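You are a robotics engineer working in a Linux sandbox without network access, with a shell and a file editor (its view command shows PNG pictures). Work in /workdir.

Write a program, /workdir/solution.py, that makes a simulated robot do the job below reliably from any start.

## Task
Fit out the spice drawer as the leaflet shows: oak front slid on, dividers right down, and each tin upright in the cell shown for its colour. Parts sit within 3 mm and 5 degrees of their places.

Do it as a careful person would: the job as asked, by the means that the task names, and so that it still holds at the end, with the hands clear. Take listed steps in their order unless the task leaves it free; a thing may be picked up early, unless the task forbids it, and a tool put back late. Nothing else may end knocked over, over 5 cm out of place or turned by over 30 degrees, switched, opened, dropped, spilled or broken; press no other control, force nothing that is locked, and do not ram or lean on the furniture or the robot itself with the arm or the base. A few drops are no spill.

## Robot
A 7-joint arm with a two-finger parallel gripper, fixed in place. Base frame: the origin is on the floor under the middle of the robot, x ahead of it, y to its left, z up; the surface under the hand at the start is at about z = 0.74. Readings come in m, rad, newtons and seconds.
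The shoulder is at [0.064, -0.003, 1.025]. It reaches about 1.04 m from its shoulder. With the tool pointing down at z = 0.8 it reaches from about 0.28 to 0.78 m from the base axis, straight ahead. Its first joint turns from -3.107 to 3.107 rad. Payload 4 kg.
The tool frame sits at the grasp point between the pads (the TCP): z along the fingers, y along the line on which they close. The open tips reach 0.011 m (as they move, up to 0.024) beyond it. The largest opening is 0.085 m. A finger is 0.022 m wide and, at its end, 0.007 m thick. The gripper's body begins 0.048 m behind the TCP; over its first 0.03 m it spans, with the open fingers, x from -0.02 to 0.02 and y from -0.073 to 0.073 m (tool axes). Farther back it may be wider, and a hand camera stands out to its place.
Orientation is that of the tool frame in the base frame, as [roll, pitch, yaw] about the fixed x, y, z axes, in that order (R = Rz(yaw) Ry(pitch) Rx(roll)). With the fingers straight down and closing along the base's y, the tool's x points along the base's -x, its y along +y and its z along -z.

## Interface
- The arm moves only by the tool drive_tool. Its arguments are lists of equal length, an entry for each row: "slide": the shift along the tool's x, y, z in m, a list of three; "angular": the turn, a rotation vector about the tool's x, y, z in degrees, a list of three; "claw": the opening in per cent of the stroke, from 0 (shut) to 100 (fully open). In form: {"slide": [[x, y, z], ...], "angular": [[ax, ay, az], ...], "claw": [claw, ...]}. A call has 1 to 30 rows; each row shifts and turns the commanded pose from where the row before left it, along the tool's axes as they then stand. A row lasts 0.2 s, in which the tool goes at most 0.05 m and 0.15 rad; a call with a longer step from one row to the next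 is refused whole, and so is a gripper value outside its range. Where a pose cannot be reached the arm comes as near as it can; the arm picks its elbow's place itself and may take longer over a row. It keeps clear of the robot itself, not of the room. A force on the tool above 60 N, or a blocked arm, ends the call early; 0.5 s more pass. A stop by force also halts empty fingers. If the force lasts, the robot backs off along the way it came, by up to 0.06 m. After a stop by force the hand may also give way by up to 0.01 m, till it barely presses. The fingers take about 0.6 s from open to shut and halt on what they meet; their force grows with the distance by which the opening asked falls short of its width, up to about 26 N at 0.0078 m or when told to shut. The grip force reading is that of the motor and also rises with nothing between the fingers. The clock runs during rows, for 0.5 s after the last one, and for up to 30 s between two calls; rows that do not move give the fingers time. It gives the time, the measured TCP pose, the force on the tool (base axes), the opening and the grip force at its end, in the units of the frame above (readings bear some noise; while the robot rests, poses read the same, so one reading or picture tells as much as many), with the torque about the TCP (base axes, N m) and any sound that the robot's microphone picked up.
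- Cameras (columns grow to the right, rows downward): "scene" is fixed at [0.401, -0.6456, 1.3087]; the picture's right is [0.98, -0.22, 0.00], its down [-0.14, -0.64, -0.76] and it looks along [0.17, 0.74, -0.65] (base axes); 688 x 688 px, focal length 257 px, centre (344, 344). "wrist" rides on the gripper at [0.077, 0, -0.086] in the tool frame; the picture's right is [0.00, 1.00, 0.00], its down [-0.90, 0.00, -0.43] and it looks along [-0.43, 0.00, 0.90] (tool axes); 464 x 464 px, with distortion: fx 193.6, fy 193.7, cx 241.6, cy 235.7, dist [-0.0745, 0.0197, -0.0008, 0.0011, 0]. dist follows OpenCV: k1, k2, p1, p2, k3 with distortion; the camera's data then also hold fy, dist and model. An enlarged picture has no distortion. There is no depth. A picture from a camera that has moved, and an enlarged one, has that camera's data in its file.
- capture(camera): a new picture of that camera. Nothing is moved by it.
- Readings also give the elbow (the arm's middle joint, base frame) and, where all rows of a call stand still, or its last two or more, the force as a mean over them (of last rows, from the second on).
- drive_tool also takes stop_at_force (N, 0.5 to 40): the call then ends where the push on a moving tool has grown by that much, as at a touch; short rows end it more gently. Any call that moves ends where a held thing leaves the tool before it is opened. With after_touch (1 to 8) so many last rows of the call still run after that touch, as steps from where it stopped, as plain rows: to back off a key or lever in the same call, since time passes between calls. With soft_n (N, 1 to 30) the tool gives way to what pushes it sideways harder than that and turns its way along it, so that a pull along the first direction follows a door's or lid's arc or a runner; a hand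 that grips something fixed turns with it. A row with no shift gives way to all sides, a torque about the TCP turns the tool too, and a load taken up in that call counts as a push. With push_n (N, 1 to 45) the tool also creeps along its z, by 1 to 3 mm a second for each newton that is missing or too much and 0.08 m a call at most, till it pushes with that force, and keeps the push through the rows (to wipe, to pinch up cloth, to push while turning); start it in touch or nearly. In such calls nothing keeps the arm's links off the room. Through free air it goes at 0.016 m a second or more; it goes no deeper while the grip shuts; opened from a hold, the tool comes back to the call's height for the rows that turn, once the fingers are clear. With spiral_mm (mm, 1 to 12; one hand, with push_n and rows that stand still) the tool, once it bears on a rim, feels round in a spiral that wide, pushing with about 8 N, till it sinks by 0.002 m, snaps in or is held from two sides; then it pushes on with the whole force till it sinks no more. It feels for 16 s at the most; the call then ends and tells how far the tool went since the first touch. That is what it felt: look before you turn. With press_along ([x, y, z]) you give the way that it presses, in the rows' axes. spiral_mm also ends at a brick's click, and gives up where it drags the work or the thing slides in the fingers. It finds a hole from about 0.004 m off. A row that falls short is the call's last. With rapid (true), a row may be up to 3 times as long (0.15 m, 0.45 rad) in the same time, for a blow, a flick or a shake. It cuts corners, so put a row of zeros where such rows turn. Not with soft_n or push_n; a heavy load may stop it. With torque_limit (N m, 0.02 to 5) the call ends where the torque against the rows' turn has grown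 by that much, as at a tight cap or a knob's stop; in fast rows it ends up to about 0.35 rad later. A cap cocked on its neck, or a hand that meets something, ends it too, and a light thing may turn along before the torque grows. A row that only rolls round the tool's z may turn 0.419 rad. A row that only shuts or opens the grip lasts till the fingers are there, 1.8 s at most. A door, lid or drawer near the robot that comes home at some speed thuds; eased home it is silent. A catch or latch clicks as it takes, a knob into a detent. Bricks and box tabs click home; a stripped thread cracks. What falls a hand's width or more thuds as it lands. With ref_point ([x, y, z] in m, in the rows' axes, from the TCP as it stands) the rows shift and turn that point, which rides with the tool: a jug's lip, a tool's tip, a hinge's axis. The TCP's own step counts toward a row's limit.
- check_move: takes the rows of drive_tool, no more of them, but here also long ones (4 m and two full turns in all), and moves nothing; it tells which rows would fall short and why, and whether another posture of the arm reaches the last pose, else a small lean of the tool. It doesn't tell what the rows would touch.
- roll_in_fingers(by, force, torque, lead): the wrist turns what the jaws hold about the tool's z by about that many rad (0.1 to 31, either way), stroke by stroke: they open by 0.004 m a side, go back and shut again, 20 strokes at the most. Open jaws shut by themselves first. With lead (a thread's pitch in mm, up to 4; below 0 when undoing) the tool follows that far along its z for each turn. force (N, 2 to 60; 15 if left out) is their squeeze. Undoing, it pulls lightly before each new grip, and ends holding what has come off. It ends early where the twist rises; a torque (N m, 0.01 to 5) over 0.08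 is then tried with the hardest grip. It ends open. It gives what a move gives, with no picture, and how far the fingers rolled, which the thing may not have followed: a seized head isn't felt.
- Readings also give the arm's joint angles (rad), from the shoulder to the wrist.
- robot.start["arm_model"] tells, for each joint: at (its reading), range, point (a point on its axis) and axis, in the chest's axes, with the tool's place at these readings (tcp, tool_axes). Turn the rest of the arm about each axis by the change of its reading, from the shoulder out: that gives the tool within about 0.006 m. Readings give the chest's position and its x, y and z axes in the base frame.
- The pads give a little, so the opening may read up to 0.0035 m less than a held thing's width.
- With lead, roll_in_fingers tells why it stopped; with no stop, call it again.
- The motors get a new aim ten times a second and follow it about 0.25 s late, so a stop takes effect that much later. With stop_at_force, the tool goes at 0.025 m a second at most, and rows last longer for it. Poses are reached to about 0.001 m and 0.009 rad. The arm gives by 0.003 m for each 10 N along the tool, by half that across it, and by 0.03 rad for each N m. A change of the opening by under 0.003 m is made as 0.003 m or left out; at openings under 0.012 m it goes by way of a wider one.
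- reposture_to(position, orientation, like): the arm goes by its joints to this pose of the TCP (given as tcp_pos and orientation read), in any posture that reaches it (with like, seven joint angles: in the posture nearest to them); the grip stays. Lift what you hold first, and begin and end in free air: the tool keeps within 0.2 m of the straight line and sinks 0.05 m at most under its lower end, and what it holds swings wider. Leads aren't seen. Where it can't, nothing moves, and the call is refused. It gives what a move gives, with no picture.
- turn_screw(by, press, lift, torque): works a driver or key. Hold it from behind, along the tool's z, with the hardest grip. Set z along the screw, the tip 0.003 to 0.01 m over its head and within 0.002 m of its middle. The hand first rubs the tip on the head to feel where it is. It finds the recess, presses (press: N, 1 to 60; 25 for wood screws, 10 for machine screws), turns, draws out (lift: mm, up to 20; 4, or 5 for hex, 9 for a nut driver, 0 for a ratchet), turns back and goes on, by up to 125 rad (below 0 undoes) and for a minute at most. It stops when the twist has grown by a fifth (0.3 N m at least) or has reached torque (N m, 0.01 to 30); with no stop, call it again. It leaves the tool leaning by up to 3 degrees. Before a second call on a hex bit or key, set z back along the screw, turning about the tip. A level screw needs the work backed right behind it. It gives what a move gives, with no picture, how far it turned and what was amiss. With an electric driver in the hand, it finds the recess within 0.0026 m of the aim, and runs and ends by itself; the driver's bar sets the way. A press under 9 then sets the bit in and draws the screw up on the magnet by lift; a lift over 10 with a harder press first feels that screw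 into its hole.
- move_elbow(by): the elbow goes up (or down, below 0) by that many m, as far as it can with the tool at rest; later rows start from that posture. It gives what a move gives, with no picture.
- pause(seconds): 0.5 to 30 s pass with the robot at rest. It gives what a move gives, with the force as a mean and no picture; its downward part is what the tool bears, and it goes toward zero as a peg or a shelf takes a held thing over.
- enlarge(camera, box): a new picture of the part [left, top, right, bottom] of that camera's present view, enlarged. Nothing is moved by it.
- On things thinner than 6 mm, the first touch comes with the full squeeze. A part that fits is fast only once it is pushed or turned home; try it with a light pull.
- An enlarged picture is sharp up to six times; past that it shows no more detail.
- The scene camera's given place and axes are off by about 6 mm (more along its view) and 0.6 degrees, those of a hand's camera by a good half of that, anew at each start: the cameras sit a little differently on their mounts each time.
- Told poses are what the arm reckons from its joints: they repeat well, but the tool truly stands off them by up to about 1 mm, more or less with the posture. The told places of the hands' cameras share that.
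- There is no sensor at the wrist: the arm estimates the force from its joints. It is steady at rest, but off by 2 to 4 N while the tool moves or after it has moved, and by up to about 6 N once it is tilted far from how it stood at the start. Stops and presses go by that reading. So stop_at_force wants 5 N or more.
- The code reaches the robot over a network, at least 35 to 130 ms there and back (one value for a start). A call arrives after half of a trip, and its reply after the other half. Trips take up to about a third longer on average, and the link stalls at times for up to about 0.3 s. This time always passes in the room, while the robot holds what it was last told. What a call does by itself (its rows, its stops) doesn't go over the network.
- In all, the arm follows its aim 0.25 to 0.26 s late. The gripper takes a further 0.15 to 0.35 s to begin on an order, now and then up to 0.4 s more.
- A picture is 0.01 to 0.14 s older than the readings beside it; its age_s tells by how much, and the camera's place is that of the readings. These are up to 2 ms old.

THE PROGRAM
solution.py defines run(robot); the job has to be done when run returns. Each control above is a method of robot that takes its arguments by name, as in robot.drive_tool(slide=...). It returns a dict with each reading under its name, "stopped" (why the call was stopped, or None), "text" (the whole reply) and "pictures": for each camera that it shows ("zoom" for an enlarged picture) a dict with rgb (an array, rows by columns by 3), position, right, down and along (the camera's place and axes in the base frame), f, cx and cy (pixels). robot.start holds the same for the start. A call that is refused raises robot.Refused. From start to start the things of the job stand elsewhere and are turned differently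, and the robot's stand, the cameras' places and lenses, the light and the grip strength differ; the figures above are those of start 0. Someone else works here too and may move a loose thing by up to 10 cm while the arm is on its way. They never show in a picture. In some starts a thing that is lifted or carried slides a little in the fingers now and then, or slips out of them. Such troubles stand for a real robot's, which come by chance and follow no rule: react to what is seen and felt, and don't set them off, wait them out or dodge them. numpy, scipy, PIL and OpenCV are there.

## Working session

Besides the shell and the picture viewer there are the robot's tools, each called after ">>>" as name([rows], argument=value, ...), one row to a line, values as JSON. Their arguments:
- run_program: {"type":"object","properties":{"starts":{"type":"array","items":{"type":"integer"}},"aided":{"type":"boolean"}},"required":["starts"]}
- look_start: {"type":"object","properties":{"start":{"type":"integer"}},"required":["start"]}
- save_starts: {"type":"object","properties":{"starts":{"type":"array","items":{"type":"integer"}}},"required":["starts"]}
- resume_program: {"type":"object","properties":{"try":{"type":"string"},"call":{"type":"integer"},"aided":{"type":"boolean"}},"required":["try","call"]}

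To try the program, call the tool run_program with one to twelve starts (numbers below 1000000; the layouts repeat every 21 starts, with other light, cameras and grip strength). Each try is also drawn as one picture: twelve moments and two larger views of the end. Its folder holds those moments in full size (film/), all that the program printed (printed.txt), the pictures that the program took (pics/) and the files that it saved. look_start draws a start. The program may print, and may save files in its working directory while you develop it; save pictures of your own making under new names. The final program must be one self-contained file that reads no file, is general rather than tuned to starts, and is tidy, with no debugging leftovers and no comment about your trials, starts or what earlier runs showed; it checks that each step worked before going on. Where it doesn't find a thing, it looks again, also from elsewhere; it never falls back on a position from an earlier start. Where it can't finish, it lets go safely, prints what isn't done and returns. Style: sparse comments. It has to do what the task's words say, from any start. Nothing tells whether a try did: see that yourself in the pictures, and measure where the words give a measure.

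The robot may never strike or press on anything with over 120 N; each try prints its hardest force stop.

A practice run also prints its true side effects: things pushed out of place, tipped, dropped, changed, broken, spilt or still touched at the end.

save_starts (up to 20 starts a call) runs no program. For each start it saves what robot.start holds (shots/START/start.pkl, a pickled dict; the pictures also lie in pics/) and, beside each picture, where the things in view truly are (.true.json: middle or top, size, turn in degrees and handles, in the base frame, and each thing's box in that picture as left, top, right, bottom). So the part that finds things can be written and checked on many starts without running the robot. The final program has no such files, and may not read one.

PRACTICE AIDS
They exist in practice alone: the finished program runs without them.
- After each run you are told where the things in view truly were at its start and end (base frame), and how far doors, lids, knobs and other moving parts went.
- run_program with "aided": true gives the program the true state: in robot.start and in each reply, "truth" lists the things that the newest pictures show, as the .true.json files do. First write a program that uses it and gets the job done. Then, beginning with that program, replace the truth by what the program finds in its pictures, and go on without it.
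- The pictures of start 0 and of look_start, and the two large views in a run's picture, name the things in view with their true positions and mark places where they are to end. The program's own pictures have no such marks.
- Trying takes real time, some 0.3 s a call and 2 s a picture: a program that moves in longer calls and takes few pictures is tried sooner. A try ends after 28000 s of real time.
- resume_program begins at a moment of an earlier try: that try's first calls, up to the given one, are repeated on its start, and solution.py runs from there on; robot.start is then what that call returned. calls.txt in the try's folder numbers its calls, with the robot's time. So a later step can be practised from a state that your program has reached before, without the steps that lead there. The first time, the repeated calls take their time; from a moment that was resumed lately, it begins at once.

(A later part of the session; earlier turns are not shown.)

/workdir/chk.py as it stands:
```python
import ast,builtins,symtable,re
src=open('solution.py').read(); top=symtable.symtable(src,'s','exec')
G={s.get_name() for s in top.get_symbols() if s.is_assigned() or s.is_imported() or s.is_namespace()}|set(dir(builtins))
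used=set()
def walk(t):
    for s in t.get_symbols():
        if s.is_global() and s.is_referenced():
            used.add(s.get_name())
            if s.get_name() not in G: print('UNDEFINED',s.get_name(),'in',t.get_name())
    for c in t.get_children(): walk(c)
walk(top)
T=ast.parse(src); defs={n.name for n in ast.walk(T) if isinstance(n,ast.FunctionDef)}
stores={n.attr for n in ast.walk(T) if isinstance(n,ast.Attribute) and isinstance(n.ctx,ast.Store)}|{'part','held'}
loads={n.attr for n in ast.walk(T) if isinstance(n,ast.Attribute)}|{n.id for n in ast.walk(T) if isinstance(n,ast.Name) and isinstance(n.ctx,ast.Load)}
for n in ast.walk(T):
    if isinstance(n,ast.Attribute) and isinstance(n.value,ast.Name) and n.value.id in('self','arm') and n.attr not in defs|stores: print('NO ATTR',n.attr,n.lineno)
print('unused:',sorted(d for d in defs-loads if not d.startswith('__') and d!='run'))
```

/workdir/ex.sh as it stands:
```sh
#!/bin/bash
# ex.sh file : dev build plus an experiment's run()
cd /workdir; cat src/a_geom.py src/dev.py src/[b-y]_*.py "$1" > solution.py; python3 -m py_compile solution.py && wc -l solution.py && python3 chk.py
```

```bash
cd /workdir && cat src/e_parts.py
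```

```text
ON_TABLE = (0.01, 0.01, 0.0005, 0, 0, 0.1)
ANY_WAY = (0.01, 0.01, 0.01, 0.3, 0.3, 0.1)
DRAWER_SHAPE, RAILS_SHAPE, RACK_SHAPE = drawer_shape(), rails_shape(), rack_shape()

# Shapes as they show when stored, in full and when seated; the edges that tell which way round a board is;
# the top's height in store; the turns to search; the support in far views that needs no closer look.
Kind = namedtuple('Kind', 'name stored whole seated marks height yaws sure')


def divider_kind(name, size, slots, turn, sure):
    shapes = [divider_shape(size, slots, showing) for showing in (0.028, size[2], 0)]
    marks = Shape(size, divider_marks(slots), 0.002)
    return Kind(name, *shapes, marks, TABLE + RACK_FLOOR + size[2], np.arange(0, 180, turn) * DEG, sure)


FRONT_KIND = Kind('oak front', *[front_shape()] * 3, Shape(FRONT, front_marks(), 0.002),
                  TABLE + FRONT[2], np.arange(0, 360, 3) * DEG, 0.4)
LONG_KIND = divider_kind('long divider', LONG, GROOVES[2:], 1, 0.47)
SHORT_KIND = divider_kind('short divider', SHORT, [0], 2, 0.58)
TIN_KIND = Kind('tin', Cylinder(TIN[2]), Cylinder(TIN[2]), Cylinder(0.03), None, TABLE + TIN[2], [0.0], 0.4)
KINDS = TIN_KIND, FRONT_KIND, LONG_KIND, SHORT_KIND

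# The leaflet's two rows, each from the rear to the front; a tin's colour in shade, daylight and sun.
TINTS = {
    'cinnamon': ((72, 47, 32), (150, 99, 63), (200, 155, 115)),
    'paprika': ((98, 43, 34), (178, 77, 60), (240, 165, 148)),
    'turmeric': ((150, 118, 41), (216, 186, 68), (242, 230, 150)),
    'thyme': ((52, 68, 40), (101, 130, 80), (176, 205, 150)),
    'cloves': ((38, 36, 31), (72, 65, 55), (130, 122, 108)),

    'ginger': ((122, 68, 34), (204, 128, 60), (248, 190, 130)),
    'poppy seed': ((46, 54, 72), (82, 101, 136), (147, 178, 222)),
    'mace': ((122, 74, 67), (200, 137, 137), (244, 190, 195)),
    'nutmeg': ((145, 130, 110), (210, 203, 188), (238, 233, 224)),
    'juniper': ((82, 57, 78), (142, 102, 148), (226, 178, 220)),
}

# A part's place in the drawer, the height above it at which it enters, and the turns that fit as well.
Step = namedtuple('Step', 'name kind place entry turns tint')


def leaflet_steps():
    floor = FLOOR - DRAWER[2]
    front = frame(((DRAWER[0] + FRONT[1]) / 2 + 0.0011, 0, FRONT[2] - DRAWER[2] + 0.001), np.pi / 2 * Z)
    steps = [Step('oak front', FRONT_KIND, front, 0.055, [0], None),
             Step('long divider', LONG_KIND, frame((0, 0, floor + LONG[2])), -floor, [0, 180], None)]
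    for k, x in enumerate(GROOVES):
        place = frame((x, 0, floor + SHORT[2]), np.pi / 2 * Z)
        steps.append(Step(f'short divider {k + 1}', SHORT_KIND, place, -floor, [0, 180], None))
    for k, spice in enumerate(TINTS):
        place = frame(((k % 5 - 2) * PITCH, (0.5 - k // 5) * PITCH, floor + TIN[2]))
        steps.append(Step(f'{spice} tin', TIN_KIND, place, TIN[2], [45, 135, -45, -135], k))
    return steps


def tint_votes(shot, pose):
    """For a tin's lid and wall, how badly each tint explains the pixels; the pixels' weight comes last."""
    knots = np.array([[np.multiply(tint[0], 0.6), *tint, (255, 255, 255)] for tint in TINTS.values()])
    share = np.linspace(0, 1, 8, endpoint=False)[:, None]
    ramps = (knots[:, :-1, None] * (1 - share) + knots[:, 1:, None] * share).reshape(len(TINTS), -1, 3)
    usual = np.repeat([0.1, 0.5, 0.3, 0.1], 8) / 8
    viewer, out, radius = apply(inv(pose), shot.pose[:3, 3]), TIN_KIND.whole.out, TIN[0] / 2
    facing = out[out @ viewer - radius > 0.2 * np.linalg.norm(viewer)]
    votes = np.zeros((2, len(TINTS) + 1))
    for row, rings in zip(votes, ([out[:len(out) * int(unit(viewer)[2] > 0.2)] * r for r in (0.014, 0.019)],
                                  [facing * radius - depth * Z for depth in (0.008, 0.014, 0.02, 0.026)])):
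        uv = shot.pixels(apply(pose, np.vstack(rings)))
        uv = uv[shot.shows(uv)]
        if len(uv):
            colours = shot.sample(shot.rgb, uv[None])[0]
            apart = ((np.log(colours + 25)[:, None, None] - np.log(ramps + 25)) ** 2).sum(-1)
            likely = (1 + apart / 0.0075) ** -3 @ usual
            weight = np.clip((255 - colours.min(1)) / 80, 0.02, 1)
            row[:] = *-weight @ np.log(likely / (likely.sum(1, keepdims=True) + 1e-3) + 0.02), weight.sum()
    return votes


def lettering(shots, pose):
    """How clearly a line of thin strokes crosses the end of a tin that the pose takes for its lid; faintly, if that is hidden."""
    span = np.linspace(-0.02, 0.02, 81)
    disc = np.dstack([*np.meshgrid(span, span), np.zeros((81, 81))])
    kernel, marks = cv2.getStructuringElement(cv2.MORPH_ELLIPSE, (7, 7)), []
    for shot in shots:
        uv = shot.pixels(apply(pose, disc))
        if unit(apply(inv(pose), shot.pose[:3, 3]))[2] > 0.35 and shot.shows(uv[15:-15, 15:-15]).all():
            lid = np.log(shot.sample(shot.smooth, uv) + 15).mean(2)
            strokes = cv2.morphologyEx(lid, cv2.MORPH_CLOSE, kernel) - cv2.morphologyEx(lid, cv2.MORPH_OPEN, kernel)
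            bars = [cv2.warpAffine(strokes, cv2.getRotationMatrix2D((40, 40), angle, 1), (81, 81))[37:44, 12:69].mean(0)
                    for angle in range(0, 180, 6)]
            lows = np.percentile(bars, 25, axis=1)
            marks.append(lows.max() - np.median(lows))
    return max(marks, default=0.012)


def seam(shots, pose):
    """How clearly a dark line runs round a tin below the end that the pose takes for its lid."""
    out, depths, dips = TIN_KIND.whole.out, np.arange(0.013, 0.022, 0.00025), [0.0]
    for shot in shots:
        facing = out[out @ unit(apply(inv(pose), shot.pose[:3, 3])) > 0.28]
        uv = shot.pixels(apply(pose, facing[:, None] * TIN[0] / 2 - np.outer(depths, Z)))
        uv = uv[shot.shows(uv).all(1)]
        if len(uv) > 5:
            wall = np.log(shot.sample(shot.smooth, uv) + 15).mean(2)
            dips.append(np.median(np.minimum(wall[:, :-12], wall[:, 12:]) - wall[:, 6:-6], axis=0).max())
    return max(dips)


def resting(shape, position, turn):
    """A part turned that way, with its middle over the position and its lowest point at that height."""
    pose = frame(turn=turn[:3, :3]) @ frame(shape.size[2] / 2 * Z)
    return frame(position - apply(pose, shape.hull())[:, 2].min() * Z) @ pose


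def attitudes(kind, steep):
    """The ways in which a part may lie or lean, but for turning it over; with steep, a board has one end well up."""
    if kind is TIN_KIND:
        angles = [(yaw, lean, 0) for lean in np.arange(0, 91, 15) * DEG
                  for yaw in np.linspace(0, 2 * np.pi, int(24 * np.sin(lean)) + 1, endpoint=False)]
    elif steep:
        step = 0.032 / kind.whole.size[0]
        angles = lattice(np.arange(0, np.pi, step), step * np.r_[-4:0, 1:5], np.arange(-60, 91, 30) * DEG)
    else:
        step = 0.016 / kind.whole.size[0]
        angles = lattice(np.arange(0, np.pi, step), (0, step, -step), np.arange(-75, 91, 15) * DEG)
    return list(Rotation.from_euler('ZYX', angles).as_matrix())


def rough_poses(shots, former, things, reach):
    """Where a fallen part may be: searched finely on the usual levels, and coarsely for where it hangs between things."""
    shape, spot = former.kind.whole, np.r_[former.middle()[:2], TABLE]
    for steep, cell, levels in ((False, 0.005, (0.002, 0.016, 0.055, 0.093)), (True, 0.01, np.arange(0.002, 0.08, 0.01))):
        span = np.arange(-reach, reach + 0.001, cell)
        shifts = lattice(span, span, levels)
        propped = np.min([thing.distance(spot + shifts) for thing in things], axis=0) < 0.04 + steep * shape.size[0] / 3
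        turns = [resting(shape, spot, turn) for turn in attitudes(former.kind, steep) + [former.pose]]
        yield from sift(shots, shape, turns, shifts[propped | (shifts[:, 2] < 0.02)], 12 if steep else 24, cell / 2)


class Part:
    def __init__(self, kind, pose, shape=None):
        self.kind, self.pose, self.shape = kind, pose, shape or kind.stored
        self.size, self.votes = self.shape.size, np.zeros((2, len(TINTS) + 1))

    def corners(self, margin=0.0):
        return apply(self.pose, self.shape.corners(margin))

    def hull(self):
        return apply(self.pose, self.shape.hull())

    def middle(self):
        return apply(self.pose, -self.size[2] / 2 * Z)

    def tipped(self):
        return tilt(self.pose) > 3 * DEG

    def flat(self):
        return abs(self.pose[2, 2]) < 0.2 if self.kind is TIN_KIND else abs(self.pose[2, 1]) > 0.85

    def flipped(self, axis):
        return turned_about(self.pose, self.middle(), np.pi * self.pose[:3, :3] @ axis)

    def distance(self, points):
        q = np.abs(apply(inv(self.pose), points) + self.size[2] / 2 * Z)
        if self.kind is TIN_KIND:
            q = np.stack([np.hypot(q[..., 0], q[..., 1]), q[..., 2]], -1) - self.size[1:] / 2
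        else:
            q = q - self.size / 2
        return np.linalg.norm(q.clip(0), axis=-1) + q.max(-1).clip(None, 0)

    def body(self):
        """Points all through the part."""
        axes = [np.linspace(-half, half, int(half / 0.005) + 2) for half in self.size / 2]
        points = apply(self.pose, lattice(*axes) - self.size[2] / 2 * Z)
        return points[self.distance(points) < 1e-4]

    def cuts(self, things):
        """Whether the part would pass right into one of these other parts."""
        half = (self.size / 2 - 0.004).clip(0)
        core = lattice(np.arange(-half[0], half[0], 0.002), *[(-h, 0, h) for h in half[1:]])
        core = apply(self.pose, core - self.size[2] / 2 * Z)
        return any(thing.distance(core[self.distance(core) < -0.002]).min() < -0.0015 for thing in things if thing.kind)

    def learn_tint(self, shots):
        self.votes += sum(tint_votes(shot, self.pose) for shot in shots)

    def tint_costs(self):
        return (self.votes[:, :-1] / (self.votes[:, -1:] + 10)).sum(0)


class Scene:
    """Looks about and keeps track of the drawer, the loose parts and the steps that are done.

    part is the one in the hand and held its pose in the tool frame; lost are parts as they were last known.
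    """

    def __init__(self, robot):
        self.robot, self.arm = robot, Arm(robot)
        self.eye = Eye(robot, self.arm)
        self.todo, self.done = leaflet_steps(), []
        self.drawer = self.rack = self.part = self.held = None
        self.loose, self.lost, self.examined = [], [], []

    def seat(self, step):
        return Part(step.kind, self.drawer.pose @ step.place, step.kind.seated)

    def things(self):
        things = self.loose + [self.drawer, self.rack] + [self.seat(step) for step in self.done]
        return [thing for thing in things if thing and thing is not self.part]

    def distance(self, points):
        return min(thing.distance(points).min() for thing in self.things())

    def clearance(self, points, skip=None):
        """How far the points stay from the table, the leaflet at its back and the things; and from which thing.

        The heights of table and rack are well known, so they need less of a margin.
        """
        room = [(min(points[:, 2].min() - TABLE + 0.008, (0.85 + 0.5 * (points[:, 2] - TABLE) - points[:, 0]).min()), None)]
        room += [(thing.distance(points + 0.008 * Z * (thing is self.rack)).min(), thing) for thing in self.things()
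                 if thing is not skip and thing.distance(points[:1])[0] < 0.35]
        return min(room, key=lambda r: r[0])

    def high(self, tool):
        """The same tool pose, at the height for passing over everything, even if the held part slides down in the fingers."""
        top = max([TABLE + FLOOR + TIN[2]] + [part.hull()[:, 2].max() for part in self.loose if part is not self.part])
        lowest = apply(tool, hand_points(0.0))[:, 2].min()
        if self.part:
            lowest = min(lowest, apply(tool @ self.held, self.part.shape.hull())[:, 2].min() - 0.015)
        return raised(tool, max(top + 0.017 - lowest, 0))

    def way_to(self, tool):
        here = self.high(self.arm.aim)
        rise = [here] if here[2, 3] - self.arm.aim[2, 3] > 0.002 else []
        return rise + [self.high(pose) for pose in self.arm.path(here, self.high(tool), 0.038)]

    def view_from(self, camera, yaw, lean=0.0):
        pose = tool_down((0, 0, 0), yaw, lean)
        return frame(camera - apply(pose, self.eye.mount[:3, 3])) @ pose

    def survey(self, shift=0.0):
        arm, shots = self.arm, []
        ys = np.array([-0.5, -0.2, 0.1, 0.4]) + shift
        ys = ys[::-1] if arm.pose[1, 3] > 0 else ys
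        arm.go(self.high(arm.aim), width=0.085, wait=1)
        for x, y in [(0.47, y) for y in ys] + [(0.66 - abs(shift), y * 0.9) for y in ys[::-1]]:
            pose = self.view_from(np.array([x, y, TABLE + 0.44]), 0.0, 12 * DEG)
            (arm.go if shots else arm.unwind)(pose)
            tag('survey')  # DEV
            shots.append(self.eye.look(apply(arm.pose @ self.eye.mount, [[-0.75, -1.15, 1], [0.75, 0.3, 1]])))
        return shots

    def look_round(self, part, margin=0.03):
        """Close pictures of a part from three sides; of a tipped tin, two of them show its ends."""
        azimuth, shots = self.arm.azimuth(part.pose), []
        sides, top = np.array([-110, 0, 110]) * DEG, max(part.hull()[:, 2].max(), TABLE + 0.05)
        out = 0.17 if abs(part.pose[2, 0]) > 0.5 else 0.1
        if part.kind is TIN_KIND and part.tipped():
            end = wrap(np.arctan2(*part.pose[1::-1, 2]) - azimuth + np.pi / 2, np.pi) - np.pi / 2
            sides, out = np.clip(end + np.array([0, 90, 180]) * DEG, -160 * DEG, 160 * DEG), 0.17
        above = np.r_[part.middle()[:2], top + 0.18]
        for yaw in azimuth + sides:
            views = [self.view_from(above + r * np.array([np.cos(yaw), np.sin(yaw), 0]), yaw) for r in (out, 0.1, 0.05)]
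            view = next((v for v in views if np.hypot(*v[:2, 3]) > 0.3 and self.arm.spare_reach(v) > -0.03), views[1])
            self.arm.go(*self.way_to(view), width=0.085)
            tag('round ' + part.kind.name)  # DEV
            shots.append(self.eye.look(part.corners(margin)))
        return shots

    def hide_seated(self, shots):
        for shot, step in itertools.product(shots, self.done):
            if step.kind is TIN_KIND or step.kind is FRONT_KIND:
                shot.hide(self.seat(step).hull())
        return shots

    def find_drawer(self, shots):
        """Finds the drawer; the first time, its close views also calibrate the camera."""
        height, known = TABLE + DRAWER[2], self.drawer
        area = around(known.pose, 0.13) if known else AREA
        poses = search(shots, DRAWER_SHAPE, area, height, np.arange(0, 180, 2) * DEG, 4, cell=0.003)
        pose, score = best_fit(shots, DRAWER_SHAPE, poses + ([known.pose] if known else []), ON_TABLE)
        log('drawer far', pose[:3, 3], round(score, 2))  # DEV
        if known and gap(pose, known.pose) < 0.003 and abs(wrap(heading(pose) - heading(known.pose), np.pi)) < DEG:
            return
        if score < 0.15:
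            raise Trouble('the drawer is not to be seen')
        pose = pose @ frame(turn=np.pi * Z * (pose[0, 1] < 0))
        close, alone = [], []
        for x, y, z, yaw in ((-0.07, 0.03, 0.2, 90), (-0.15, 0, 0.17, 180), (0.07, 0.03, 0.2, 90), (0.19, 0, 0.17, 0)):
            self.arm.go(self.view_from(apply(pose, [x, y, z]), heading(pose) + yaw * DEG))
            tag('drawer')  # DEV
            in_view = box_corners((max(x - 0.17, -0.17), -0.075, 0), (min(x + 0.17, 0.17), 0.075, 0))
            close.append(self.eye.look(apply(pose, in_view)))
        for shot in close:
            yaws = heading(pose) + np.array([-1, 0, 1]) * DEG
            guesses = search([shot], DRAWER_SHAPE, around(pose, 0.025), height, yaws, 4, cell=0.0015, apart=0.005)
            alone.append(best_fit([shot], DRAWER_SHAPE, guesses + [pose], (0.01, 0.01, 0.005, 0.01, 0.01, 0.03))[0])
        alone += [fit([shot], DRAWER_SHAPE, pose, ON_TABLE) for shot in shots]
        pose = fit(close + shots, DRAWER_SHAPE, raised(pose, height - pose[2, 3]), (0.01, 0.01, 0, 0, 0, 0.05),
                   (0.001, 0.002, 0.001, 0.001), None if self.done else alone)
        log('drawer', pose[:3, 3], heading(pose) / DEG, [round(support([s], DRAWER_SHAPE, pose), 2) for s in close], 'cal', self.eye.offset[:3, 3] * 1e3, rotvec(self.eye.offset) / DEG)  # DEV
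        if support(close, DRAWER_SHAPE, pose) < (0.2 if self.done else 0.4):
            raise Trouble('the drawer is not to be made out')
        ends = [pose, pose @ frame(turn=np.pi * Z)]
        rank = (lambda end: end[:3, 0] @ known.pose[:3, 0]) if self.done else (lambda end: support(close, RAILS_SHAPE, end))
        self.drawer = Part(None, max(ends, key=rank), DRAWER_SHAPE)

    def missing(self, kind):
        return sum(step.kind is kind for step in self.todo) - sum(part.kind is kind for part in self.loose)

    def is_free(self, part, fixtures=True):
        """Whether the part's middle lies clear of the known parts and, with fixtures, of the drawer and the rack."""
        middle = apply(part.pose, np.outer([-0.25, 0, 0.25], X) * part.size - 0.004 * Z)
        return all(thing.distance(middle).min() > 0.002 for thing in self.things() if thing.kind or fixtures)

    def standing(self, shots, kind, guesses):
        """The best fit for a part that stands as it is stored, and its support."""
        stances = [frame()]
        if self.rack and kind.whole.size[1] < 0.01:
            # A divider that has dropped may lean in its slot, or stand on the rack beside it.
            stances += [frame(turn=8 * DEG * X), frame(turn=-8 * DEG * X), frame((RACK[2] - RACK_FLOOR) * Z)]
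        poses = [raised(guess, kind.height - guess[2, 3]) @ stance for guess in guesses for stance in stances]
        pose, score = best_fit(shots, kind.stored, poses, ON_TABLE)
        return Part(kind, frame(pose[:3, 3], heading(pose) * Z)), score

    def candidates(self, shots, kind):
        """Standing parts of a kind that the shots may show, with their support; the likeliest first."""
        near = self.rack or next((part for part in self.loose if part.kind is LONG_KIND), None)
        area = around(near.pose, 0.25) if near and kind is SHORT_KIND else AREA
        poses = search(shots, kind.stored, area, kind.height, kind.yaws, self.missing(kind) + 8)
        fits = [self.standing(shots, kind, [pose]) for pose in poses]
        log('find', kind.name, np.round([score for _, score in fits], 2))  # DEV
        return [fits[k] for k in np.argsort([0.02 * k - score for k, (_, score) in enumerate(fits)])]

    def add(self, part, shots):
        if part.kind is TIN_KIND:
            part.learn_tint(shots)
        self.loose.append(part)

    def find(self, shots):
        """Adds the missing parts that stand: first those that show clearly, then those that a closer look bears out."""
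        doubtful, misses = [], Counter()
        for kind in filter(self.missing, KINDS):
            for part, score in self.candidates(shots, kind):
                if score > kind.sure and self.missing(kind) and self.is_free(part):
                    self.add(part, shots)
                elif score > kind.sure / 2.5:
                    doubtful.append(part)
        for part in doubtful:
            kind = part.kind
            if self.missing(kind) and misses[kind.name] < 3 and self.is_free(part):
                close, yaws = self.look_round(part), heading(part.pose) + np.arange(-2, 3) * DEG
                guesses = search(close, kind.stored, around(part.pose, 0.012), kind.height, yaws, 2, 0.001, 0.003)
                part, score = self.standing(close, kind, [part.pose] + guesses)
                score = max(score, support(close, kind.stored, as_each_shows(close, kind.stored, part.pose)))
                log('closer', kind.name, part.pose[:3, 3], 0.0, round(score, 2))  # DEV
                if score > 0.7 * kind.sure and self.is_free(part):
                    self.add(part, shots + close)
                else:
                    misses[kind.name] += 1

    def squared(self, shots, part):
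        """The part's pose and support if it is taken to rest squarely on the table or on the rack."""
        shape, up = part.kind.whole, part.pose[2, :3]
        own = np.round(up / np.abs(up).max() / 1.99)
        turn = frame(turn=np.cross(part.pose[:3, :3] @ own, Z)) @ part.pose
        turn = frame(turn=np.cross(turn[:3, :3] @ own, Z)) @ turn
        poses = [resting(shape, np.r_[part.middle()[:2], TABLE + level], turn) for level in (0, RACK_FLOOR, RACK[2])]
        poses = [pose for pose in poses if np.abs(apply(pose, shape.hull()) - part.hull()).max() < 0.01]
        return best_fit(shots, shape, poses, np.r_[0.01 * (own == 0), 0.1 * (own != 0)])

    def part_near(self, shots, former, reach):
        """The part of that kind that shows best near the former one, whichever way it lies or leans, and its support."""
        kind, shape = former.kind, former.kind.whole
        things = [thing for thing in self.things() if thing is not former]
        shots = [without(shot, things, self.drawer) for shot in shots]
        poses = [fit(shots, shape, pose, ANY_WAY, (0.008, 0.004, 0.002, 0.001)) for pose in rough_poses(shots, former, things, reach)]
        parts = [Part(kind, pose, shape) for pose in poses + [fit(shots, shape, former.pose, ANY_WAY)]]
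        parts = [part for part in parts if not part.cuts(things)] or parts
        if kind is TIN_KIND:
            part = max(parts, key=lambda part: support(shots, shape, part.pose))
            part.pose = max((part.pose, part.flipped(Y)),
                            key=lambda end: lettering(shots, end) + seam(shots, end) + 0.004 * end[:3, 2] @ former.pose[:3, 2])
        else:
            for part in parts:
                part.pose = max((part.flipped(axis) for axis in (0 * X, X, Y, Z)), key=lambda pose: support(shots, kind.marks, pose))
            part = max(parts, key=lambda part: support(shots, shape, part.pose) * support(shots, kind.marks, part.pose) ** 0.25)
        part.pose, score = best_fit(shots, shape, [part.pose], ANY_WAY, reaches=(0.002, 0.001))
        pose, square = self.squared(shots, part)
        log('near', kind.name, part.middle(), round(heading(part.pose) / DEG), round(tilt(part.pose) / DEG), 'support %.2f square %.2f' % (score, square), kind.marks and round(support(shots, kind.marks, part.pose), 2))  # DEV
        flat = square > 0.75 * score
        part.pose = pose if flat else part.pose
        poses = as_each_shows(shots, shape, part.pose)
        score = support(shots, shape, poses)
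        if kind is TIN_KIND:
            score = score * (1 if flat else 0.8) + min(lettering(shots, part.pose) + seam(shots, part.pose), 0.1)
        else:
            score = min(score, 2 * support(shots, kind.marks, poses))
        log('  final %.2f' % score)  # DEV
        return part, 0.0 if part.cuts(things) else score

    def examine(self, part):
        """Looks closely at a part that is not as it was stored, to see how it lies; False if it isn't there."""
        shots = self.look_round(part, 0.04)
        found, score = self.part_near(shots, part, 0.04)
        if score < (0.35 if part.kind is TIN_KIND else 0.3):
            return False
        part.pose, part.shape = found.pose, found.shape
        if part.kind is TIN_KIND:
            part.learn_tint(shots)
        return True

    def find_fallen(self, shots):
        """Adds missing parts that have fallen, searching where parts were lost, and for tins all over the table."""
        for former in self.lost:
            if self.missing(former.kind) and self.is_free(former, False):
                part, score = self.part_near(shots, former, 0.1)
                if score < 0.3:
                    part, score = self.part_near(self.look_round(former, 0.08), former, 0.1)
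                if score > 0.25 and self.examine(part):
                    self.loose.append(part)
        if self.missing(TIN_KIND):
            spots = lattice(np.arange(0.3, 0.8, 0.15), np.arange(-0.7, 0.7, 0.15), [TIN_KIND.height])
            found = [self.part_near(shots, Part(TIN_KIND, frame(spot)), 0.08) for spot in spots]
            # A tin that has rolled away most likely lies flat on the table.
            found.sort(key=lambda f: 5 * abs(f[0].middle()[2] - TABLE - TIN[0] / 2) - f[1])
            for part, score in found[:6]:
                if self.missing(TIN_KIND) and score > 0.15 and self.is_free(part) and self.examine(part):
                    self.loose.append(part)

    def find_rack(self, shots):
        """The long divider is stored in the rack's last row, the short ones in the other two; later the rack may shift."""
        long, shorts = ([part.pose for part in self.loose if part.kind is kind] for kind in (LONG_KIND, SHORT_KIND))
        if self.rack:
            known = self.rack.pose
            guesses = search(shots, RACK_SHAPE, around(known, 0.02), known[2, 3], heading(known) + np.arange(-8, 9) * DEG, 1)
            pose, score = best_fit(shots, RACK_SHAPE, [known] + guesses, ON_TABLE)
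            log('rack', pose[:3, 3], (pose - known)[:3, 3] * 1e3, round(score, 2))  # DEV
            self.rack.pose = frame(pose[:3, 3], heading(pose) * Z) if score > 0.2 else known
        elif long and shorts:
            side = np.sign(apply(inv(long[0]), shorts[0][:3, 3])[1])
            self.rack = Part(None, long[0] @ frame((0, side * RACK_PITCH, TABLE + RACK[2] - long[0][2, 3])), RACK_SHAPE)

    def take_stock(self):
        """Finds the drawer and all that is still to go in, looking again from elsewhere for what is missing."""
        self.lost += [part for part in self.loose if part not in self.lost]
        self.loose, shots = [], []
        for shift in (0.0, -0.12):
            shots += self.survey(shift)
            self.find_drawer(shots)
            self.find(shots)
            self.find_rack(shots)
            self.find_fallen(shots)
            if not any(map(self.missing, KINDS)):
                break
        self.lost = [part for part in self.lost if self.missing(part.kind) and self.is_free(part, False)]
        for p in self.loose: log('  part', p.kind.name, p.pose[:3, 3], round(heading(p.pose) / DEG, 1), round(tilt(p.pose) / DEG), list(TINTS)[p.tint_costs().argmin()] if p.kind is TIN_KIND else '')  # DEV

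    def notice(self, shot, pose):
        """Checks that no tin stands near the pose that wasn't there before."""
        shape = TIN_KIND.stored
        for guess in search([shot], shape, around(pose, 0.12), TIN_KIND.height, [0.0], 4):
            tin = Part(TIN_KIND, fit([shot], shape, guess, ON_TABLE))
            if (support([shot], shape, tin.pose) > 0.33 and self.is_free(tin)
                    and all(gap(tin.pose, other) > 0.01 for other in self.examined)):
                self.examined.append(tin.pose)
                log('noticed', tin.pose[:3, 3], support([shot], shape, tin.pose))  # DEV
                raise Trouble('a tin has been moved')

    def choose_tin(self, step, parts):
        """The tin that the step needs, by the best match of all their colours."""
        tints, looked = [other.tint for other in self.todo if other.kind is TIN_KIND], []
        column = tints.index(step.tint)
        while True:
            # Spare rows stand for tins that were not found.
            costs = np.array([part.tint_costs()[tints] for part in parts] + [[5.0] * len(tints)] * self.missing(TIN_KIND))
            rows, columns = linear_sum_assignment(costs)
            best, total = rows[columns == column][0], costs[rows, columns].sum()
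            costs[best, column] = 1e3
            rows, columns = linear_sum_assignment(costs)
            doubtful = [k for k in (best, rows[columns == column][0]) if k < len(parts) and k not in looked]
            log('choose', step.name, 'margin', round(costs[rows, columns].sum() - total, 1))  # DEV
            if costs[rows, columns].sum() - total > 3.5 or not doubtful:
                return parts[best] if best < len(parts) else None
            looked.append(doubtful[0])
            parts[doubtful[0]].learn_tint(self.look_round(parts[doubtful[0]], 0.0))
```

>>> resume_program(try="058_start136", call=43)

```text
start 136: the program ran to its end; ended at 305 s after 87 calls; force stops 0; side effects: none; picture: runs/059_start136/film.png
truly, at the start (base frame, m): oak drawer front middle [0.711, -0.399, 0.786], turned -7.0 degrees; long divider middle [0.746, -0.053, 0.767], turned -89.0 degrees; short divider middle [0.67, -0.13, 0.767], turned -89.0 degrees; short divider middle [0.669, 0.022, 0.767], turned -89.0 degrees; short divider middle [0.708, -0.129, 0.767], turned -89.0 degrees; short divider middle [0.707, 0.023, 0.767], turned -89.0 degrees; cinnamon tin middle [0.603, 0.206, 0.782], turned -89.0 degrees; paprika tin middle [0.425, 0.091, 0.782], turned -92.0 degrees; turmeric tin middle [0.513, -0.486, 0.782], turned -43.0 degrees; thyme tin middle [0.688, 0.135, 0.782], turned -73.0 degrees; cloves tin middle [0.431, 0.202, 0.782], turned -33.0 degrees; ginger tin middle [0.624, -0.356, 0.782], turned -40.0 degrees; poppy seeds tin middle [0.794, 0.201, 0.782], turned -141.0 degrees; mace tin middle [0.609, 0.102, 0.782], turned -81.0 degrees; nutmeg tin middle [0.539, -0.39, 0.782], turned -86.0 degrees; juniper tin middle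 [0.435, -0.365, 0.782], turned -53.0 degrees
truly, at the end (base frame, m): oak drawer front middle [0.569, -0.276, 0.787], turned -90.0 degrees; long divider middle [0.746, -0.053, 0.767], turned -89.0 degrees; short divider middle [0.67, -0.13, 0.767], turned -89.0 degrees; short divider middle [0.669, 0.022, 0.767], turned -89.0 degrees; short divider middle [0.708, -0.129, 0.767], turned -89.0 degrees; short divider middle [0.707, 0.023, 0.767], turned -89.0 degrees; paprika tin middle [0.425, 0.091, 0.782], turned -92.0 degrees; turmeric tin middle [0.513, -0.486, 0.782], turned -43.0 degrees; thyme tin middle [0.688, 0.135, 0.782], turned -73.0 degrees; cloves tin middle [0.431, 0.202, 0.782], turned -33.0 degrees; ginger tin middle [0.624, -0.356, 0.782], turned -40.0 degrees; poppy seeds tin middle [0.794, 0.201, 0.782], turned -141.0 degrees; nutmeg tin middle [0.539, -0.39, 0.782], turned -86.0 degrees; juniper tin middle [0.435, -0.365, 0.782], turned -53.0 degrees; spice drawer box middle [0.569, -0.112, 0.769], turned -90.0 degrees; slotted divider stand middle [0.708, -0.053, 0.749], turned -89.0 degrees
```

```bash
cd /workdir && cat runs/059_start136/printed.txt; cat runs/059_start136/log.txt | cut -c1-220; python3 rs.py runs/058_start133 10 TIN,0.5,0.05,0.95 1 && ./ex.sh dev/er.py; sed -n 275,292p runs/058_start133/calls.txt; cat runs/058_start133/printed.txt
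```

```text
   go 85.6 [ 0.557  -0.2551  1.046 ] miss [ -0.918  -0.265 -43.917] [ 1.009 -1.51  -0.49 ] F [ 1.1 -0.8  0.3] w 0.0432 el 1.25 q [-0.3  1.   0.3  0.5 -0.   2.   0.5]  
   go 87.1 [ 0.5561 -0.2554  1.0021] miss [ 0.   0.  -0.2] [0. 0. 0.] F [ 1.  -0.8  0.3] w 0.0851 el 1.25 q [-0.3  1.   0.3  0.5 -0.   2.   0.5]  
   go 87.9 [ 0.5561 -0.2554  1.04  ] miss [  0.501  -0.196 -27.093] [ 0.016  0.083 -0.064] F [ 0.9 -0.2  0.3] w 0.0851 el 1.26 q [-0.3  1.   0.4  0.5 -0.1  2.   0.5]  
== survey
   shot 1 survey
   go 92.5 [ 0.4128 -0.2009  1.0794] miss [ 0.413  0.399 -1.027] [-0.488 -0.086  0.002] F [ 1.3 -2.5  1.2] w 0.0851 el 1.44 q [-0.5  0.1  0.1  1.7 -0.1  1.2  0.6]  
== survey
   shot 2 survey
   go 94.9 [0.4128 0.0991 1.0794] miss [0.214 0.09  2.214] [ 0.344 -0.079  0.169] F [ 1.5 -1.3  0.6] w 0.0851 el 1.45 q [-0.   0.  -0.4  1.8  0.1  1.2 -0.3]  
== survey
   shot 3 survey
   go 97.1 [0.4128 0.3991 1.0794] miss [-0.264  0.642  1.753] [ 0.17  -0.195  0.164] F [ 1.9 -1.8  1. ] w 0.0851 el 1.40 q [ 0.6  0.5 -0.6  1.2  0.4  1.4 -1.2]  
== survey
   shot 4 survey
   go 99.4 [0.6028 0.3591 1.0794] miss [0.489 0.717 2.209] [0.071 0.087 0.113] F [ 1.6 -1.1  0.2] w 0.0851 el 1.32 q [ 0.5  0.8 -0.5  0.6  0.5  1.6 -0.8]  
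== survey
   shot 5 survey
   go 102.2 [0.6028 0.0891 1.0794] miss [0.923 1.138 0.243] [ 0.063 -0.03   0.115] F [ 1.3 -1.4  0.1] w 0.0851 el 1.40 q [-0.1  0.5 -0.6  1.2  0.3  1.3 -0.4]  
== survey
   shot 6 survey
   go 104.2 [ 0.6028 -0.1809  1.0794] miss [ 1.299 -0.09  -0.019] [ 0.323  0.091 -0.   ] F [ 0.8 -0.5  1.1] w 0.0851 el 1.39 q [-0.7  0.6 -0.6  1.1  0.2  1.3  0.2]  
== survey
   shot 7 survey
   go 107.0 [ 0.6027 -0.4509  1.0794] miss [ 0.989  0.425 -0.113] [ 0.285 -0.046 -0.155] F [ 1.3  0.1 -1.3] w 0.0851 el 1.26 q [-0.8  1.  -0.5  0.3  0.3  1.7  0.7]  
== survey
   shot 8 survey
drawer far [ 0.5696 -0.1096  0.7984] 0.54
find tin [0.59 0.52 0.52 0.48 0.62 0.48 0.61 0.43 0.43 0.4  0.23 0.23 0.19 0.14 0.11 0.09 0.09 0.12]
find oak front [0.15 0.14 0.17 0.19 0.18 0.1  0.23 0.09 0.1 ]
find long divider [0.49 0.32 0.34 0.25 0.26 0.31 0.3  0.27 0.28]
find short divider [0.62 0.6  0.66 0.62 0.35 0.4  0.42 0.37 0.45 0.45 0.21 0.2 ]
   go 117.8 [ 0.6315 -0.1314  0.9255] miss [ 0.391 -0.374 -0.067] [-0.21   0.288  0.257] F [ 1.2 -1.9  0.1] w 0.0851 el 1.33 q [-0.3  0.8 -0.1  1.1  0.1  1.3 -1.9]  
== round oak front
   shot 9 round oak front
   go 121.4 [ 0.6666 -0.1173  0.9255] miss [ 1.3    0.174 -0.444] [-0.019 -0.114 -0.144] F [ 0.1 -1.6  0.4] w 0.0851 el 1.29 q [-0.4  0.9 -0.5  0.9  0.4  1.4 -0.2]  
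== round oak front
   shot 10 round oak front
   go 125.0 [ 0.6413 -0.0891  0.9255] miss [ 0.261  0.103 -0.391] [-0.088  0.116  0.132] F [ 2.  -1.9 -1.4] w 0.0851 el 1.28 q [-0.5  0.9 -0.9  1.1  0.7  1.4  1.5]  
== round oak front
   shot 11 round oak front
closer oak front [ 0.6448 -0.1117  0.832 ] 0.0 0.14
   go 132.3 [ 0.6215 -0.0471  0.9253] miss [-0.105 -0.168 -0.247] [-0.032 -0.003 -0.213] F [ 0.9 -1.8  0.1] w 0.0851 el 1.35 q [-0.1  0.7 -0.1  1.2  0.   1.2 -1.9]  
== round oak front
   shot 12 round oak front
   go 135.9 [ 0.6542 -0.0282  0.9254] miss [ 0.093 -0.689  0.187] [ 0.027 -0.003 -0.052] F [ 0.4 -1.4 -0.1] w 0.0851 el 1.31 q [-0.3  0.8 -0.5  1.1  0.4  1.3 -0.2]  
== round oak front
   shot 13 round oak front
   go 139.6 [ 0.6252 -0.0039  0.9253] miss [ 0.59  -0.308  0.165] [-0.088  0.23  -0.34 ] F [ 1.2 -1.6 -0.8] w 0.0851 el 1.29 q [-0.4  0.9 -1.   1.2  0.7  1.4  1.4]  
== round oak front
   shot 14 round oak front
closer oak front [ 0.631  -0.028   0.8321] 0.0 0.16
   go 146.2 [ 0.6189 -0.1592  0.9254] miss [-0.475  0.039 -0.11 ] [ 0.089 -0.227  0.128] F [ 1.6 -1.   0.2] w 0.0851 el 1.34 q [-0.3  0.7 -0.1  1.2  0.   1.2 -1.7]  
   go 147.2 [ 0.6184 -0.1696  0.9254] miss [ 0.206  0.269 -0.493] [ 0.022  0.116 -0.122] F [2.6 0.1 0.9] w 0.0851 el 1.33 q [-0.3  0.7  0.   1.1  0.   1.2 -1.9]  
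== round oak front
   shot 15 round oak front
   go 150.8 [ 0.6545 -0.158   0.9254] miss [ 0.033 -0.536  0.173] [-0.201 -0.119 -0.125] F [ 1.3 -1.7 -0.5] w 0.0851 el 1.30 q [-0.4  0.9 -0.5  1.   0.4  1.4 -0.2]  
== round oak front
   shot 16 round oak front
   go 154.4 [ 0.6312 -0.128   0.9254] miss [ 0.093 -0.583 -0.245] [-0.323 -0.004 -0.194] F [ 2.2 -2.   0.5] w 0.0851 el 1.29 q [-0.6  0.9 -0.9  1.1  0.6  1.4  1.5]  
== round oak front
   shot 17 round oak front
closer oak front [ 0.6442 -0.1509  0.832 ] 0.0 0.13
rack [ 0.7075 -0.0531  0.7577] [ 0.486 -1.023 -0.259] 0.25
near oak front [ 0.5546 -0.2374  0.8273] -1 31 support 0.58 square 0.00 0.45
  final 0.59
   go 191.0 [ 0.4932 -0.2974  0.9978] miss [ 0.131  0.358 -0.352] [ 0.208 -0.225  0.291] F [ 0.6 -0.9 -0.5] w 0.0851 el 1.38 q [-0.6  0.5  0.   1.3 -0.   1.3 -1.6]  
   go 191.8 [ 0.4886 -0.303   1.0001] miss [-0.508 -0.295  0.096] [ 0.09  -0.111  0.094] F [0.7 0.3 0.4] w 0.0851 el 1.38 q [-0.6  0.5  0.   1.3 -0.   1.3 -1.7]  
== round oak front
   shot 18 round oak front
   go 195.7 [ 0.6388 -0.2769  1.0001] miss [ 0.277  0.05  -0.848] [-0.095 -0.231 -0.088] F [ 1.3 -0.5  0. ] w 0.0851 el 1.28 q [-0.5  0.9 -0.3  0.6  0.3  1.7 -0.1]  
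== round oak front
   shot 19 round oak front
   go 199.3 [ 0.563  -0.1446  1.0002] miss [-0.436 -0.286  0.133] [-0.201 -0.    -0.038] F [ 1.7 -2.8 -1.2] w 0.0851 el 1.36 q [-0.7  0.7 -0.8  1.3  0.5  1.4  1.4]  
== round oak front
   shot 20 round oak front
near oak front [ 0.5544 -0.2371  0.8268] -1 31 support 0.61 square 0.00 0.41
  final 0.62
  part tin [0.608  0.103  0.8252] 0.0 0 mace
  part tin [ 0.5134 -0.4856  0.825 ] 0.0 0 turmeric
  part tin [0.7934 0.2021 0.8251] 0.0 0 poppy seed
  part tin [ 0.5393 -0.3897  0.8251] -0.0 0 nutmeg
  part tin [ 0.6246 -0.3553  0.825 ] -0.0 0 ginger
  part tin [0.6875 0.136  0.825 ] -0.0 0 thyme
  part tin [ 0.4352 -0.3636  0.825 ] -0.0 0 juniper
  part tin [0.4298 0.2023 0.8251] -0.0 0 cloves
  part tin [0.4248 0.0916 0.8251] -0.0 0 paprika
  part tin [0.6021 0.2061 0.825 ] -0.0 0 cinnamon
  part long divider [ 0.7449 -0.0514  0.7892] 90.7 0 
  part short divider [ 0.708  -0.1281  0.7891] 90.8 0 
  part short divider [0.6683 0.0236 0.7891] 90.8 0 
  part short divider [ 0.6703 -0.1284  0.7891] 90.8 0 
  part short divider [0.7062 0.024  0.789 ] 90.7 0 
  part oak front [ 0.5779 -0.237   0.8664] -1.0 31 
grasp oak front 0.19 [ 0.5897 -0.2371  0.8639] yaw -1 lean [-0.396 15.679  0.   ] 0.018 0.038 pad [11.397  0.     3.953]
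   go 212.7 [ 0.606  -0.2367  0.9497] miss [ 0.038  0.093 -0.866] [-0.004 -0.025 -0.031] F [ 0.1 -1.3  0.2] w 0.0378 el 1.24 q [-0.4  1.  -0.3  0.5  0.4  1.8  0.3]  
   go 216.8 [ 0.5897 -0.2372  0.864 ] miss [-0.526 -0.128 -0.263] [-0.004 -0.137 -0.028] F [ 2.  -1.4 -0.1] w 0.0378 el 1.24 q [-0.5  1.  -0.4  0.8  0.4  1.6  0.2]  
   go 217.6 [ 0.5896 -0.2372  0.8641] miss [-0.118 -0.015  0.05 ] [-0.003 -0.005 -0.024] F [ 2.2 -1.3 -0.4] w 0.0378 el 1.24 q [-0.5  1.  -0.4  0.8  0.4  1.6  0.2]  
   go 220.1 [ 0.5896 -0.2372  0.8641] miss [-0.018 -0.115  0.15 ] [-0.003 -0.005 -0.024] F [ 2.5 -1.3 -0.1] w 0.0179 el 1.24 q [-0.5  1.  -0.4  0.8  0.4  1.6  0.2]  
   go 221.4 [ 0.5896 -0.2372  0.8842] miss [0.16  0.08  0.108] [-0.003  0.11  -0.022] F [ 1.  -2.  -2.8] w 0.0179 el 1.25 q [-0.5  1.  -0.4  0.8  0.4  1.6  0.2]  
   go 223.0 [ 0.5897 -0.2372  0.9809] miss [ 0.706 -0.021 -0.2  ] [ 0.112  0.096 -0.02 ] F [ 1.2 -1.9 -2.2] w 0.0179 el 1.26 q [-0.5  1.  -0.3  0.6  0.4  1.9  0.3]  
aside [ 0.68  -0.46   0.832] 0.0 lean (array([-0.    , -0.2618,  0.    ]), np.float64(0.6299276357919417))
   go 227.9 [ 0.6854 -0.4557  0.9654] miss [ 0.72   0.048 -0.934] [-0.054 -0.198 -0.143] F [ 1.1 -0.9 -2. ] w 0.0179 el 1.20 q [-0.7  1.1 -0.4  0.3  0.2  1.5  0.6]  
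   go 233.3 [ 0.6911 -0.4599  0.8442] miss [-0.305 -0.477 -0.546] [-0.162 -0.139 -0.045] F [ 1.7  0.1 -0.2] w 0.0179 el 1.14 q [-0.7  1.3 -0.4  0.3  0.2  1.4  0.6]  
   go 236.5 [ 0.6912 -0.46    0.8202] miss [ 0.017 -1.305 15.31 ] [-0.191  0.013 -0.059] F [ 1.5 -0.1 -0.3] w 0.0179 el 1.14 q [-0.7  1.3 -0.4  0.3  0.2  1.3  0.6]  stopped in row 13: the force on the tool changed by as 
lower left 11.3
   go 238.7 [ 0.6912 -0.4613  0.8355] miss [0.2 1.6 0.1] [0. 0. 0.] F [ 1.8 -1.1 -0.2] w 0.0317 el 1.14 q [-0.7  1.3 -0.4  0.3  0.2  1.3  0.6]  
   go 239.8 [ 0.6821 -0.4612  0.8693] miss [-0.734  1.283 -0.805] [-0.015 -0.     0.055] F [1.3 0.  1.1] w 0.0317 el 1.16 q [-0.8  1.2 -0.4  0.3  0.2  1.4  0.6]  
   go 244.7 [ 0.6603 -0.4734  0.9248] miss [ 0.621  0.192 -0.238] [-0.215  0.083  0.007] F [ 0.8 -1.  -1.4] w 0.0851 el 1.19 q [-0.7  1.2 -0.1  0.3  0.1  1.5 -1.9]  
== round oak front
   shot 21 round oak front
   go 248.4 [ 0.6981 -0.476   0.9248] miss [ 0.109 -0.869  0.299] [ 0.354 -0.075 -0.035] F [ 1.9 -1.1 -1. ] w 0.0851 el 1.18 q [-0.7  1.2 -0.2  0.3  0.2  1.4 -0. ]  
== round oak front
   shot 22 round oak front
   go 252.1 [ 0.6876 -0.4396  0.9249] miss [0.637 0.322 0.542] [-0.12   0.067 -0.05 ] F [0.9 0.3 0.5] w 0.0851 el 1.18 q [-0.7  1.2 -0.4  0.3  0.4  1.5  1.8]  
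== round oak front
   shot 23 round oak front
near oak front [ 0.6807 -0.4594  0.7846] 0 0 support 0.66 square 0.56 0.33
  final 0.65
grasp oak front 0.28 [ 0.6769 -0.4595  0.828 ] yaw 0 lean [ -0.006 -16.      0.   ] 0.018 0.046 pad [-3.837  0.    -3.974]
   go 260.6 [ 0.6038 -0.4605  0.9255] miss [ 0.171  0.387 -0.841] [-0.261 -0.022  0.189] F [ 1.7  0.3 -0.9] w 0.08 el 1.20 q [-0.7  1.2 -0.3  0.3  0.3  1.6  0.6]  
== pre oak front
   shot 24 pre oak front
pre [ 0.6806 -0.4599  0.832 ] moved [-0.08  -0.317  0.016] -0.06 support 0.61
== wide
   shot 25 wide
grasp oak front 0.28 [ 0.6768 -0.4599  0.828 ] yaw 0 lean [ -0.023 -16.      0.   ] 0.018 0.046 pad [-3.837  0.    -3.974]
   go 262.1 [ 0.6603 -0.4599  0.8857] miss [ 0.1967 -0.028   0.7019] [-0.023 -0.183  0.197] F [ 1.1 -0.3  0.2] w 0.0461 el 1.20 q [-0.8  1.1 -0.4  0.5  0.2  1.3  0.6]  
   go 265.3 [ 0.6768 -0.4599  0.828 ] miss [ 0.198  0.203 -0.015] [ 0.111 -0.24  -0.301] F [ 1.6 -2.1  1.4] w 0.0461 el 1.17 q [-0.8  1.2 -0.4  0.5  0.2  1.2  0.7]  
   go 266.0 [ 0.6768 -0.4599  0.828 ] miss [ 0.07  -0.026  0.387] [ 0.064 -0.206 -0.148] F [ 1.6 -2.   1.2] w 0.0461 el 1.17 q [-0.8  1.2 -0.4  0.5  0.2  1.2  0.7]  
   go 268.6 [ 0.6768 -0.4599  0.828 ] miss [ 0.07  -0.126  0.387] [ 0.064 -0.091 -0.148] F [ 0.9 -1.4  0.9] w 0.0179 el 1.17 q [-0.8  1.2 -0.4  0.5  0.2  1.2  0.7]  
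   go 269.9 [ 0.6768 -0.4599  0.848 ] miss [ 0.262 -0.326  0.615] [ 0.095 -0.206 -0.258] F [ 2.2 -0.4 -3.1] w 0.0179 el 1.17 q [-0.8  1.2 -0.4  0.5  0.2  1.3  0.7]  
   go 271.6 [ 0.6748 -0.4584  0.9524] miss [-0.094 -0.373 -0.353] [ 0.17  -0.245 -0.112] F [ 1.1 -0.9 -2.2] w 0.0179 el 1.19 q [-0.8  1.2 -0.4  0.3  0.2  1.5  0.7]  
== held oak front
   shot 26 held oak front
hold [-0.3    0.491 -0.001] [0.    0.001 0.153] 0.49
   go 274.4 [ 0.5069 -0.2064  0.9524] miss [-0.007  1.355  0.294] [-0.129  0.219  0.149] F [ 0.9 -2.3 -1.6] w 0.0179 el 1.41 q [-0.9  0.4 -0.5  1.8  0.1  0.8  0.3]  
== place
   shot 27 place
   go 275.6 [ 0.5647 -0.2765  0.9524] miss [ 0.047  0.276 -0.414] [-0.076  0.211  0.15 ] F [ 0.4 -0.5 -1.7] w 0.0179 el 1.37 q [-0.9  0.6 -0.5  1.5  0.2  0.9  0.4]  
   go 278.3 [ 0.5647 -0.2764  0.8994] miss [0.528 0.144 0.19 ] [-0.008  0.33   0.151] F [ 1.1 -1.3 -0.6] w 0.0179 el 1.36 q [-0.9  0.7 -0.5  1.5  0.2  0.8  0.4]  
== held oak front
   shot 28 held oak front
hold [ 0.012  0.094 -0.002] [0.    0.001 0.013] 0.45
drawer now [-1.116  0.185 -0.   ] [ 0.     0.    -0.111] 0.21
   go 285.1 [ 0.5634 -0.2754  0.8832] miss [ 0.337 -0.379  0.376] [0.293 0.214 0.087] F [ 2.6 -1.4 -1.7] w 0.0179 el 1.35 q [-0.9  0.7 -0.5  1.6  0.2  0.7  0.4]  
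   go 291.6 [ 0.5633 -0.2742  0.8794] miss [ 0.07  -0.779  0.536] [ 0.096  0.099 -0.023] F [ 3.2 -1.3 -0.8] w 0.0179 el 1.35 q [-0.9  0.7 -0.4  1.6  0.2  0.7  0.4]  
   go 294.9 [ 0.5644 -0.2754  0.8254] miss [ 0.351 -0.277  3.918] [ 0.252 -0.073  0.033] F [0.  1.  5.1] w 0.0179 el 1.33 q [-0.8  0.8 -0.4  1.6  0.2  0.6  0.4]  
lower left -0.1
   go 297.5 [ 0.5644 -0.2754  0.8254] miss [ 0.351 -0.377  3.918] [ 0.252 -0.073  0.033] F [2.1 0.1 0.5] w 0.0323 el 1.33 q [-0.8  0.8 -0.4  1.6  0.2  0.6  0.4]  
   go 298.6 [ 0.5548 -0.2754  0.859 ] miss [-0.202  0.491 -0.026] [ 0.179 -0.015  0.088] F [ 1.8 -1.8 -0.8] w 0.0323 el 1.35 q [-0.9  0.7 -0.4  1.6  0.2  0.6  0.4]  
   go 300.6 [ 0.5679 -0.2749  0.8867] miss [-0.03  -0.533  0.387] [ 0.203  0.115 -0.034] F [ 1.2 -0.7 -0.3] w 0.0 el 1.32 q [-0.7  0.8 -0.3  1.2  0.3  1.2  0.3]  
   go 302.7 [ 0.5679 -0.2748  0.8517] miss [ 0.069 -0.377  4.639] [ 0.093  0.226 -0.029] F [0.1 0.7 6.6] w 0.0 el 1.31 q [-0.7  0.8 -0.3  1.3  0.3  1.1  0.3]  
press left -0.4
   go 303.5 [ 0.5679 -0.2748  0.8717] miss [-0.03  -0.277 -0.661] [ 0.208  0.111 -0.029] F [ 2.7 -0.8 -0.3] w 0.0 el 1.31 q [-0.7  0.8 -0.3  1.2  0.3  1.1  0.3]  
   go 304.6 [ 0.491  -0.3157  0.9165] miss [-0.599  0.035  0.246] [ 0.088  0.404 -0.14 ] F [ 2.1 -1.   0. ] w 0.0701 el 1.36 q [-0.8  0.7 -0.3  1.4  0.2  1.1  0.5]  
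== after oak front
   shot 29 after oak front
drawer now [ 0.945  0.307 -0.   ] [-0.     0.     0.018] 0.73
inspect oak front [0.142 1.292] 0.42
1824 solution.py
unused: []
275 517.6 s drive_tool
276 520.8 s drive_tool
277 521.5 s drive_tool
278 524.0 s drive_tool
279 525.4 s drive_tool
280 527.1 s drive_tool
281 527.2 s enlarge
282 528.5 s drive_tool
283 530.5 s drive_tool
284 531.8 s drive_tool
285 533.5 s drive_tool
286 534.5 s drive_tool
287 538.5 s reposture_to
288 538.6 s enlarge
289 540.7 s drive_tool
290 540.8 s enlarge
291 543.7 s drive_tool
292 543.7 s enlarge
cinnamon tin: a tin has been moved
cloves tin: the tin slipped out of the fingers
cloves tin: something is in the way of the tin
cloves tin: something is in the way of the tin
cloves tin: something is in the way of the tin
cloves tin: something is in the way of the tin
cloves tin: something is in the way of the tin
ginger tin: something is in the way of the tin
ginger tin: something is in the way of the tin
ginger tin: something is in the way of the tin
ginger tin: something is in the way of the tin
The drawer is fitted out.
```

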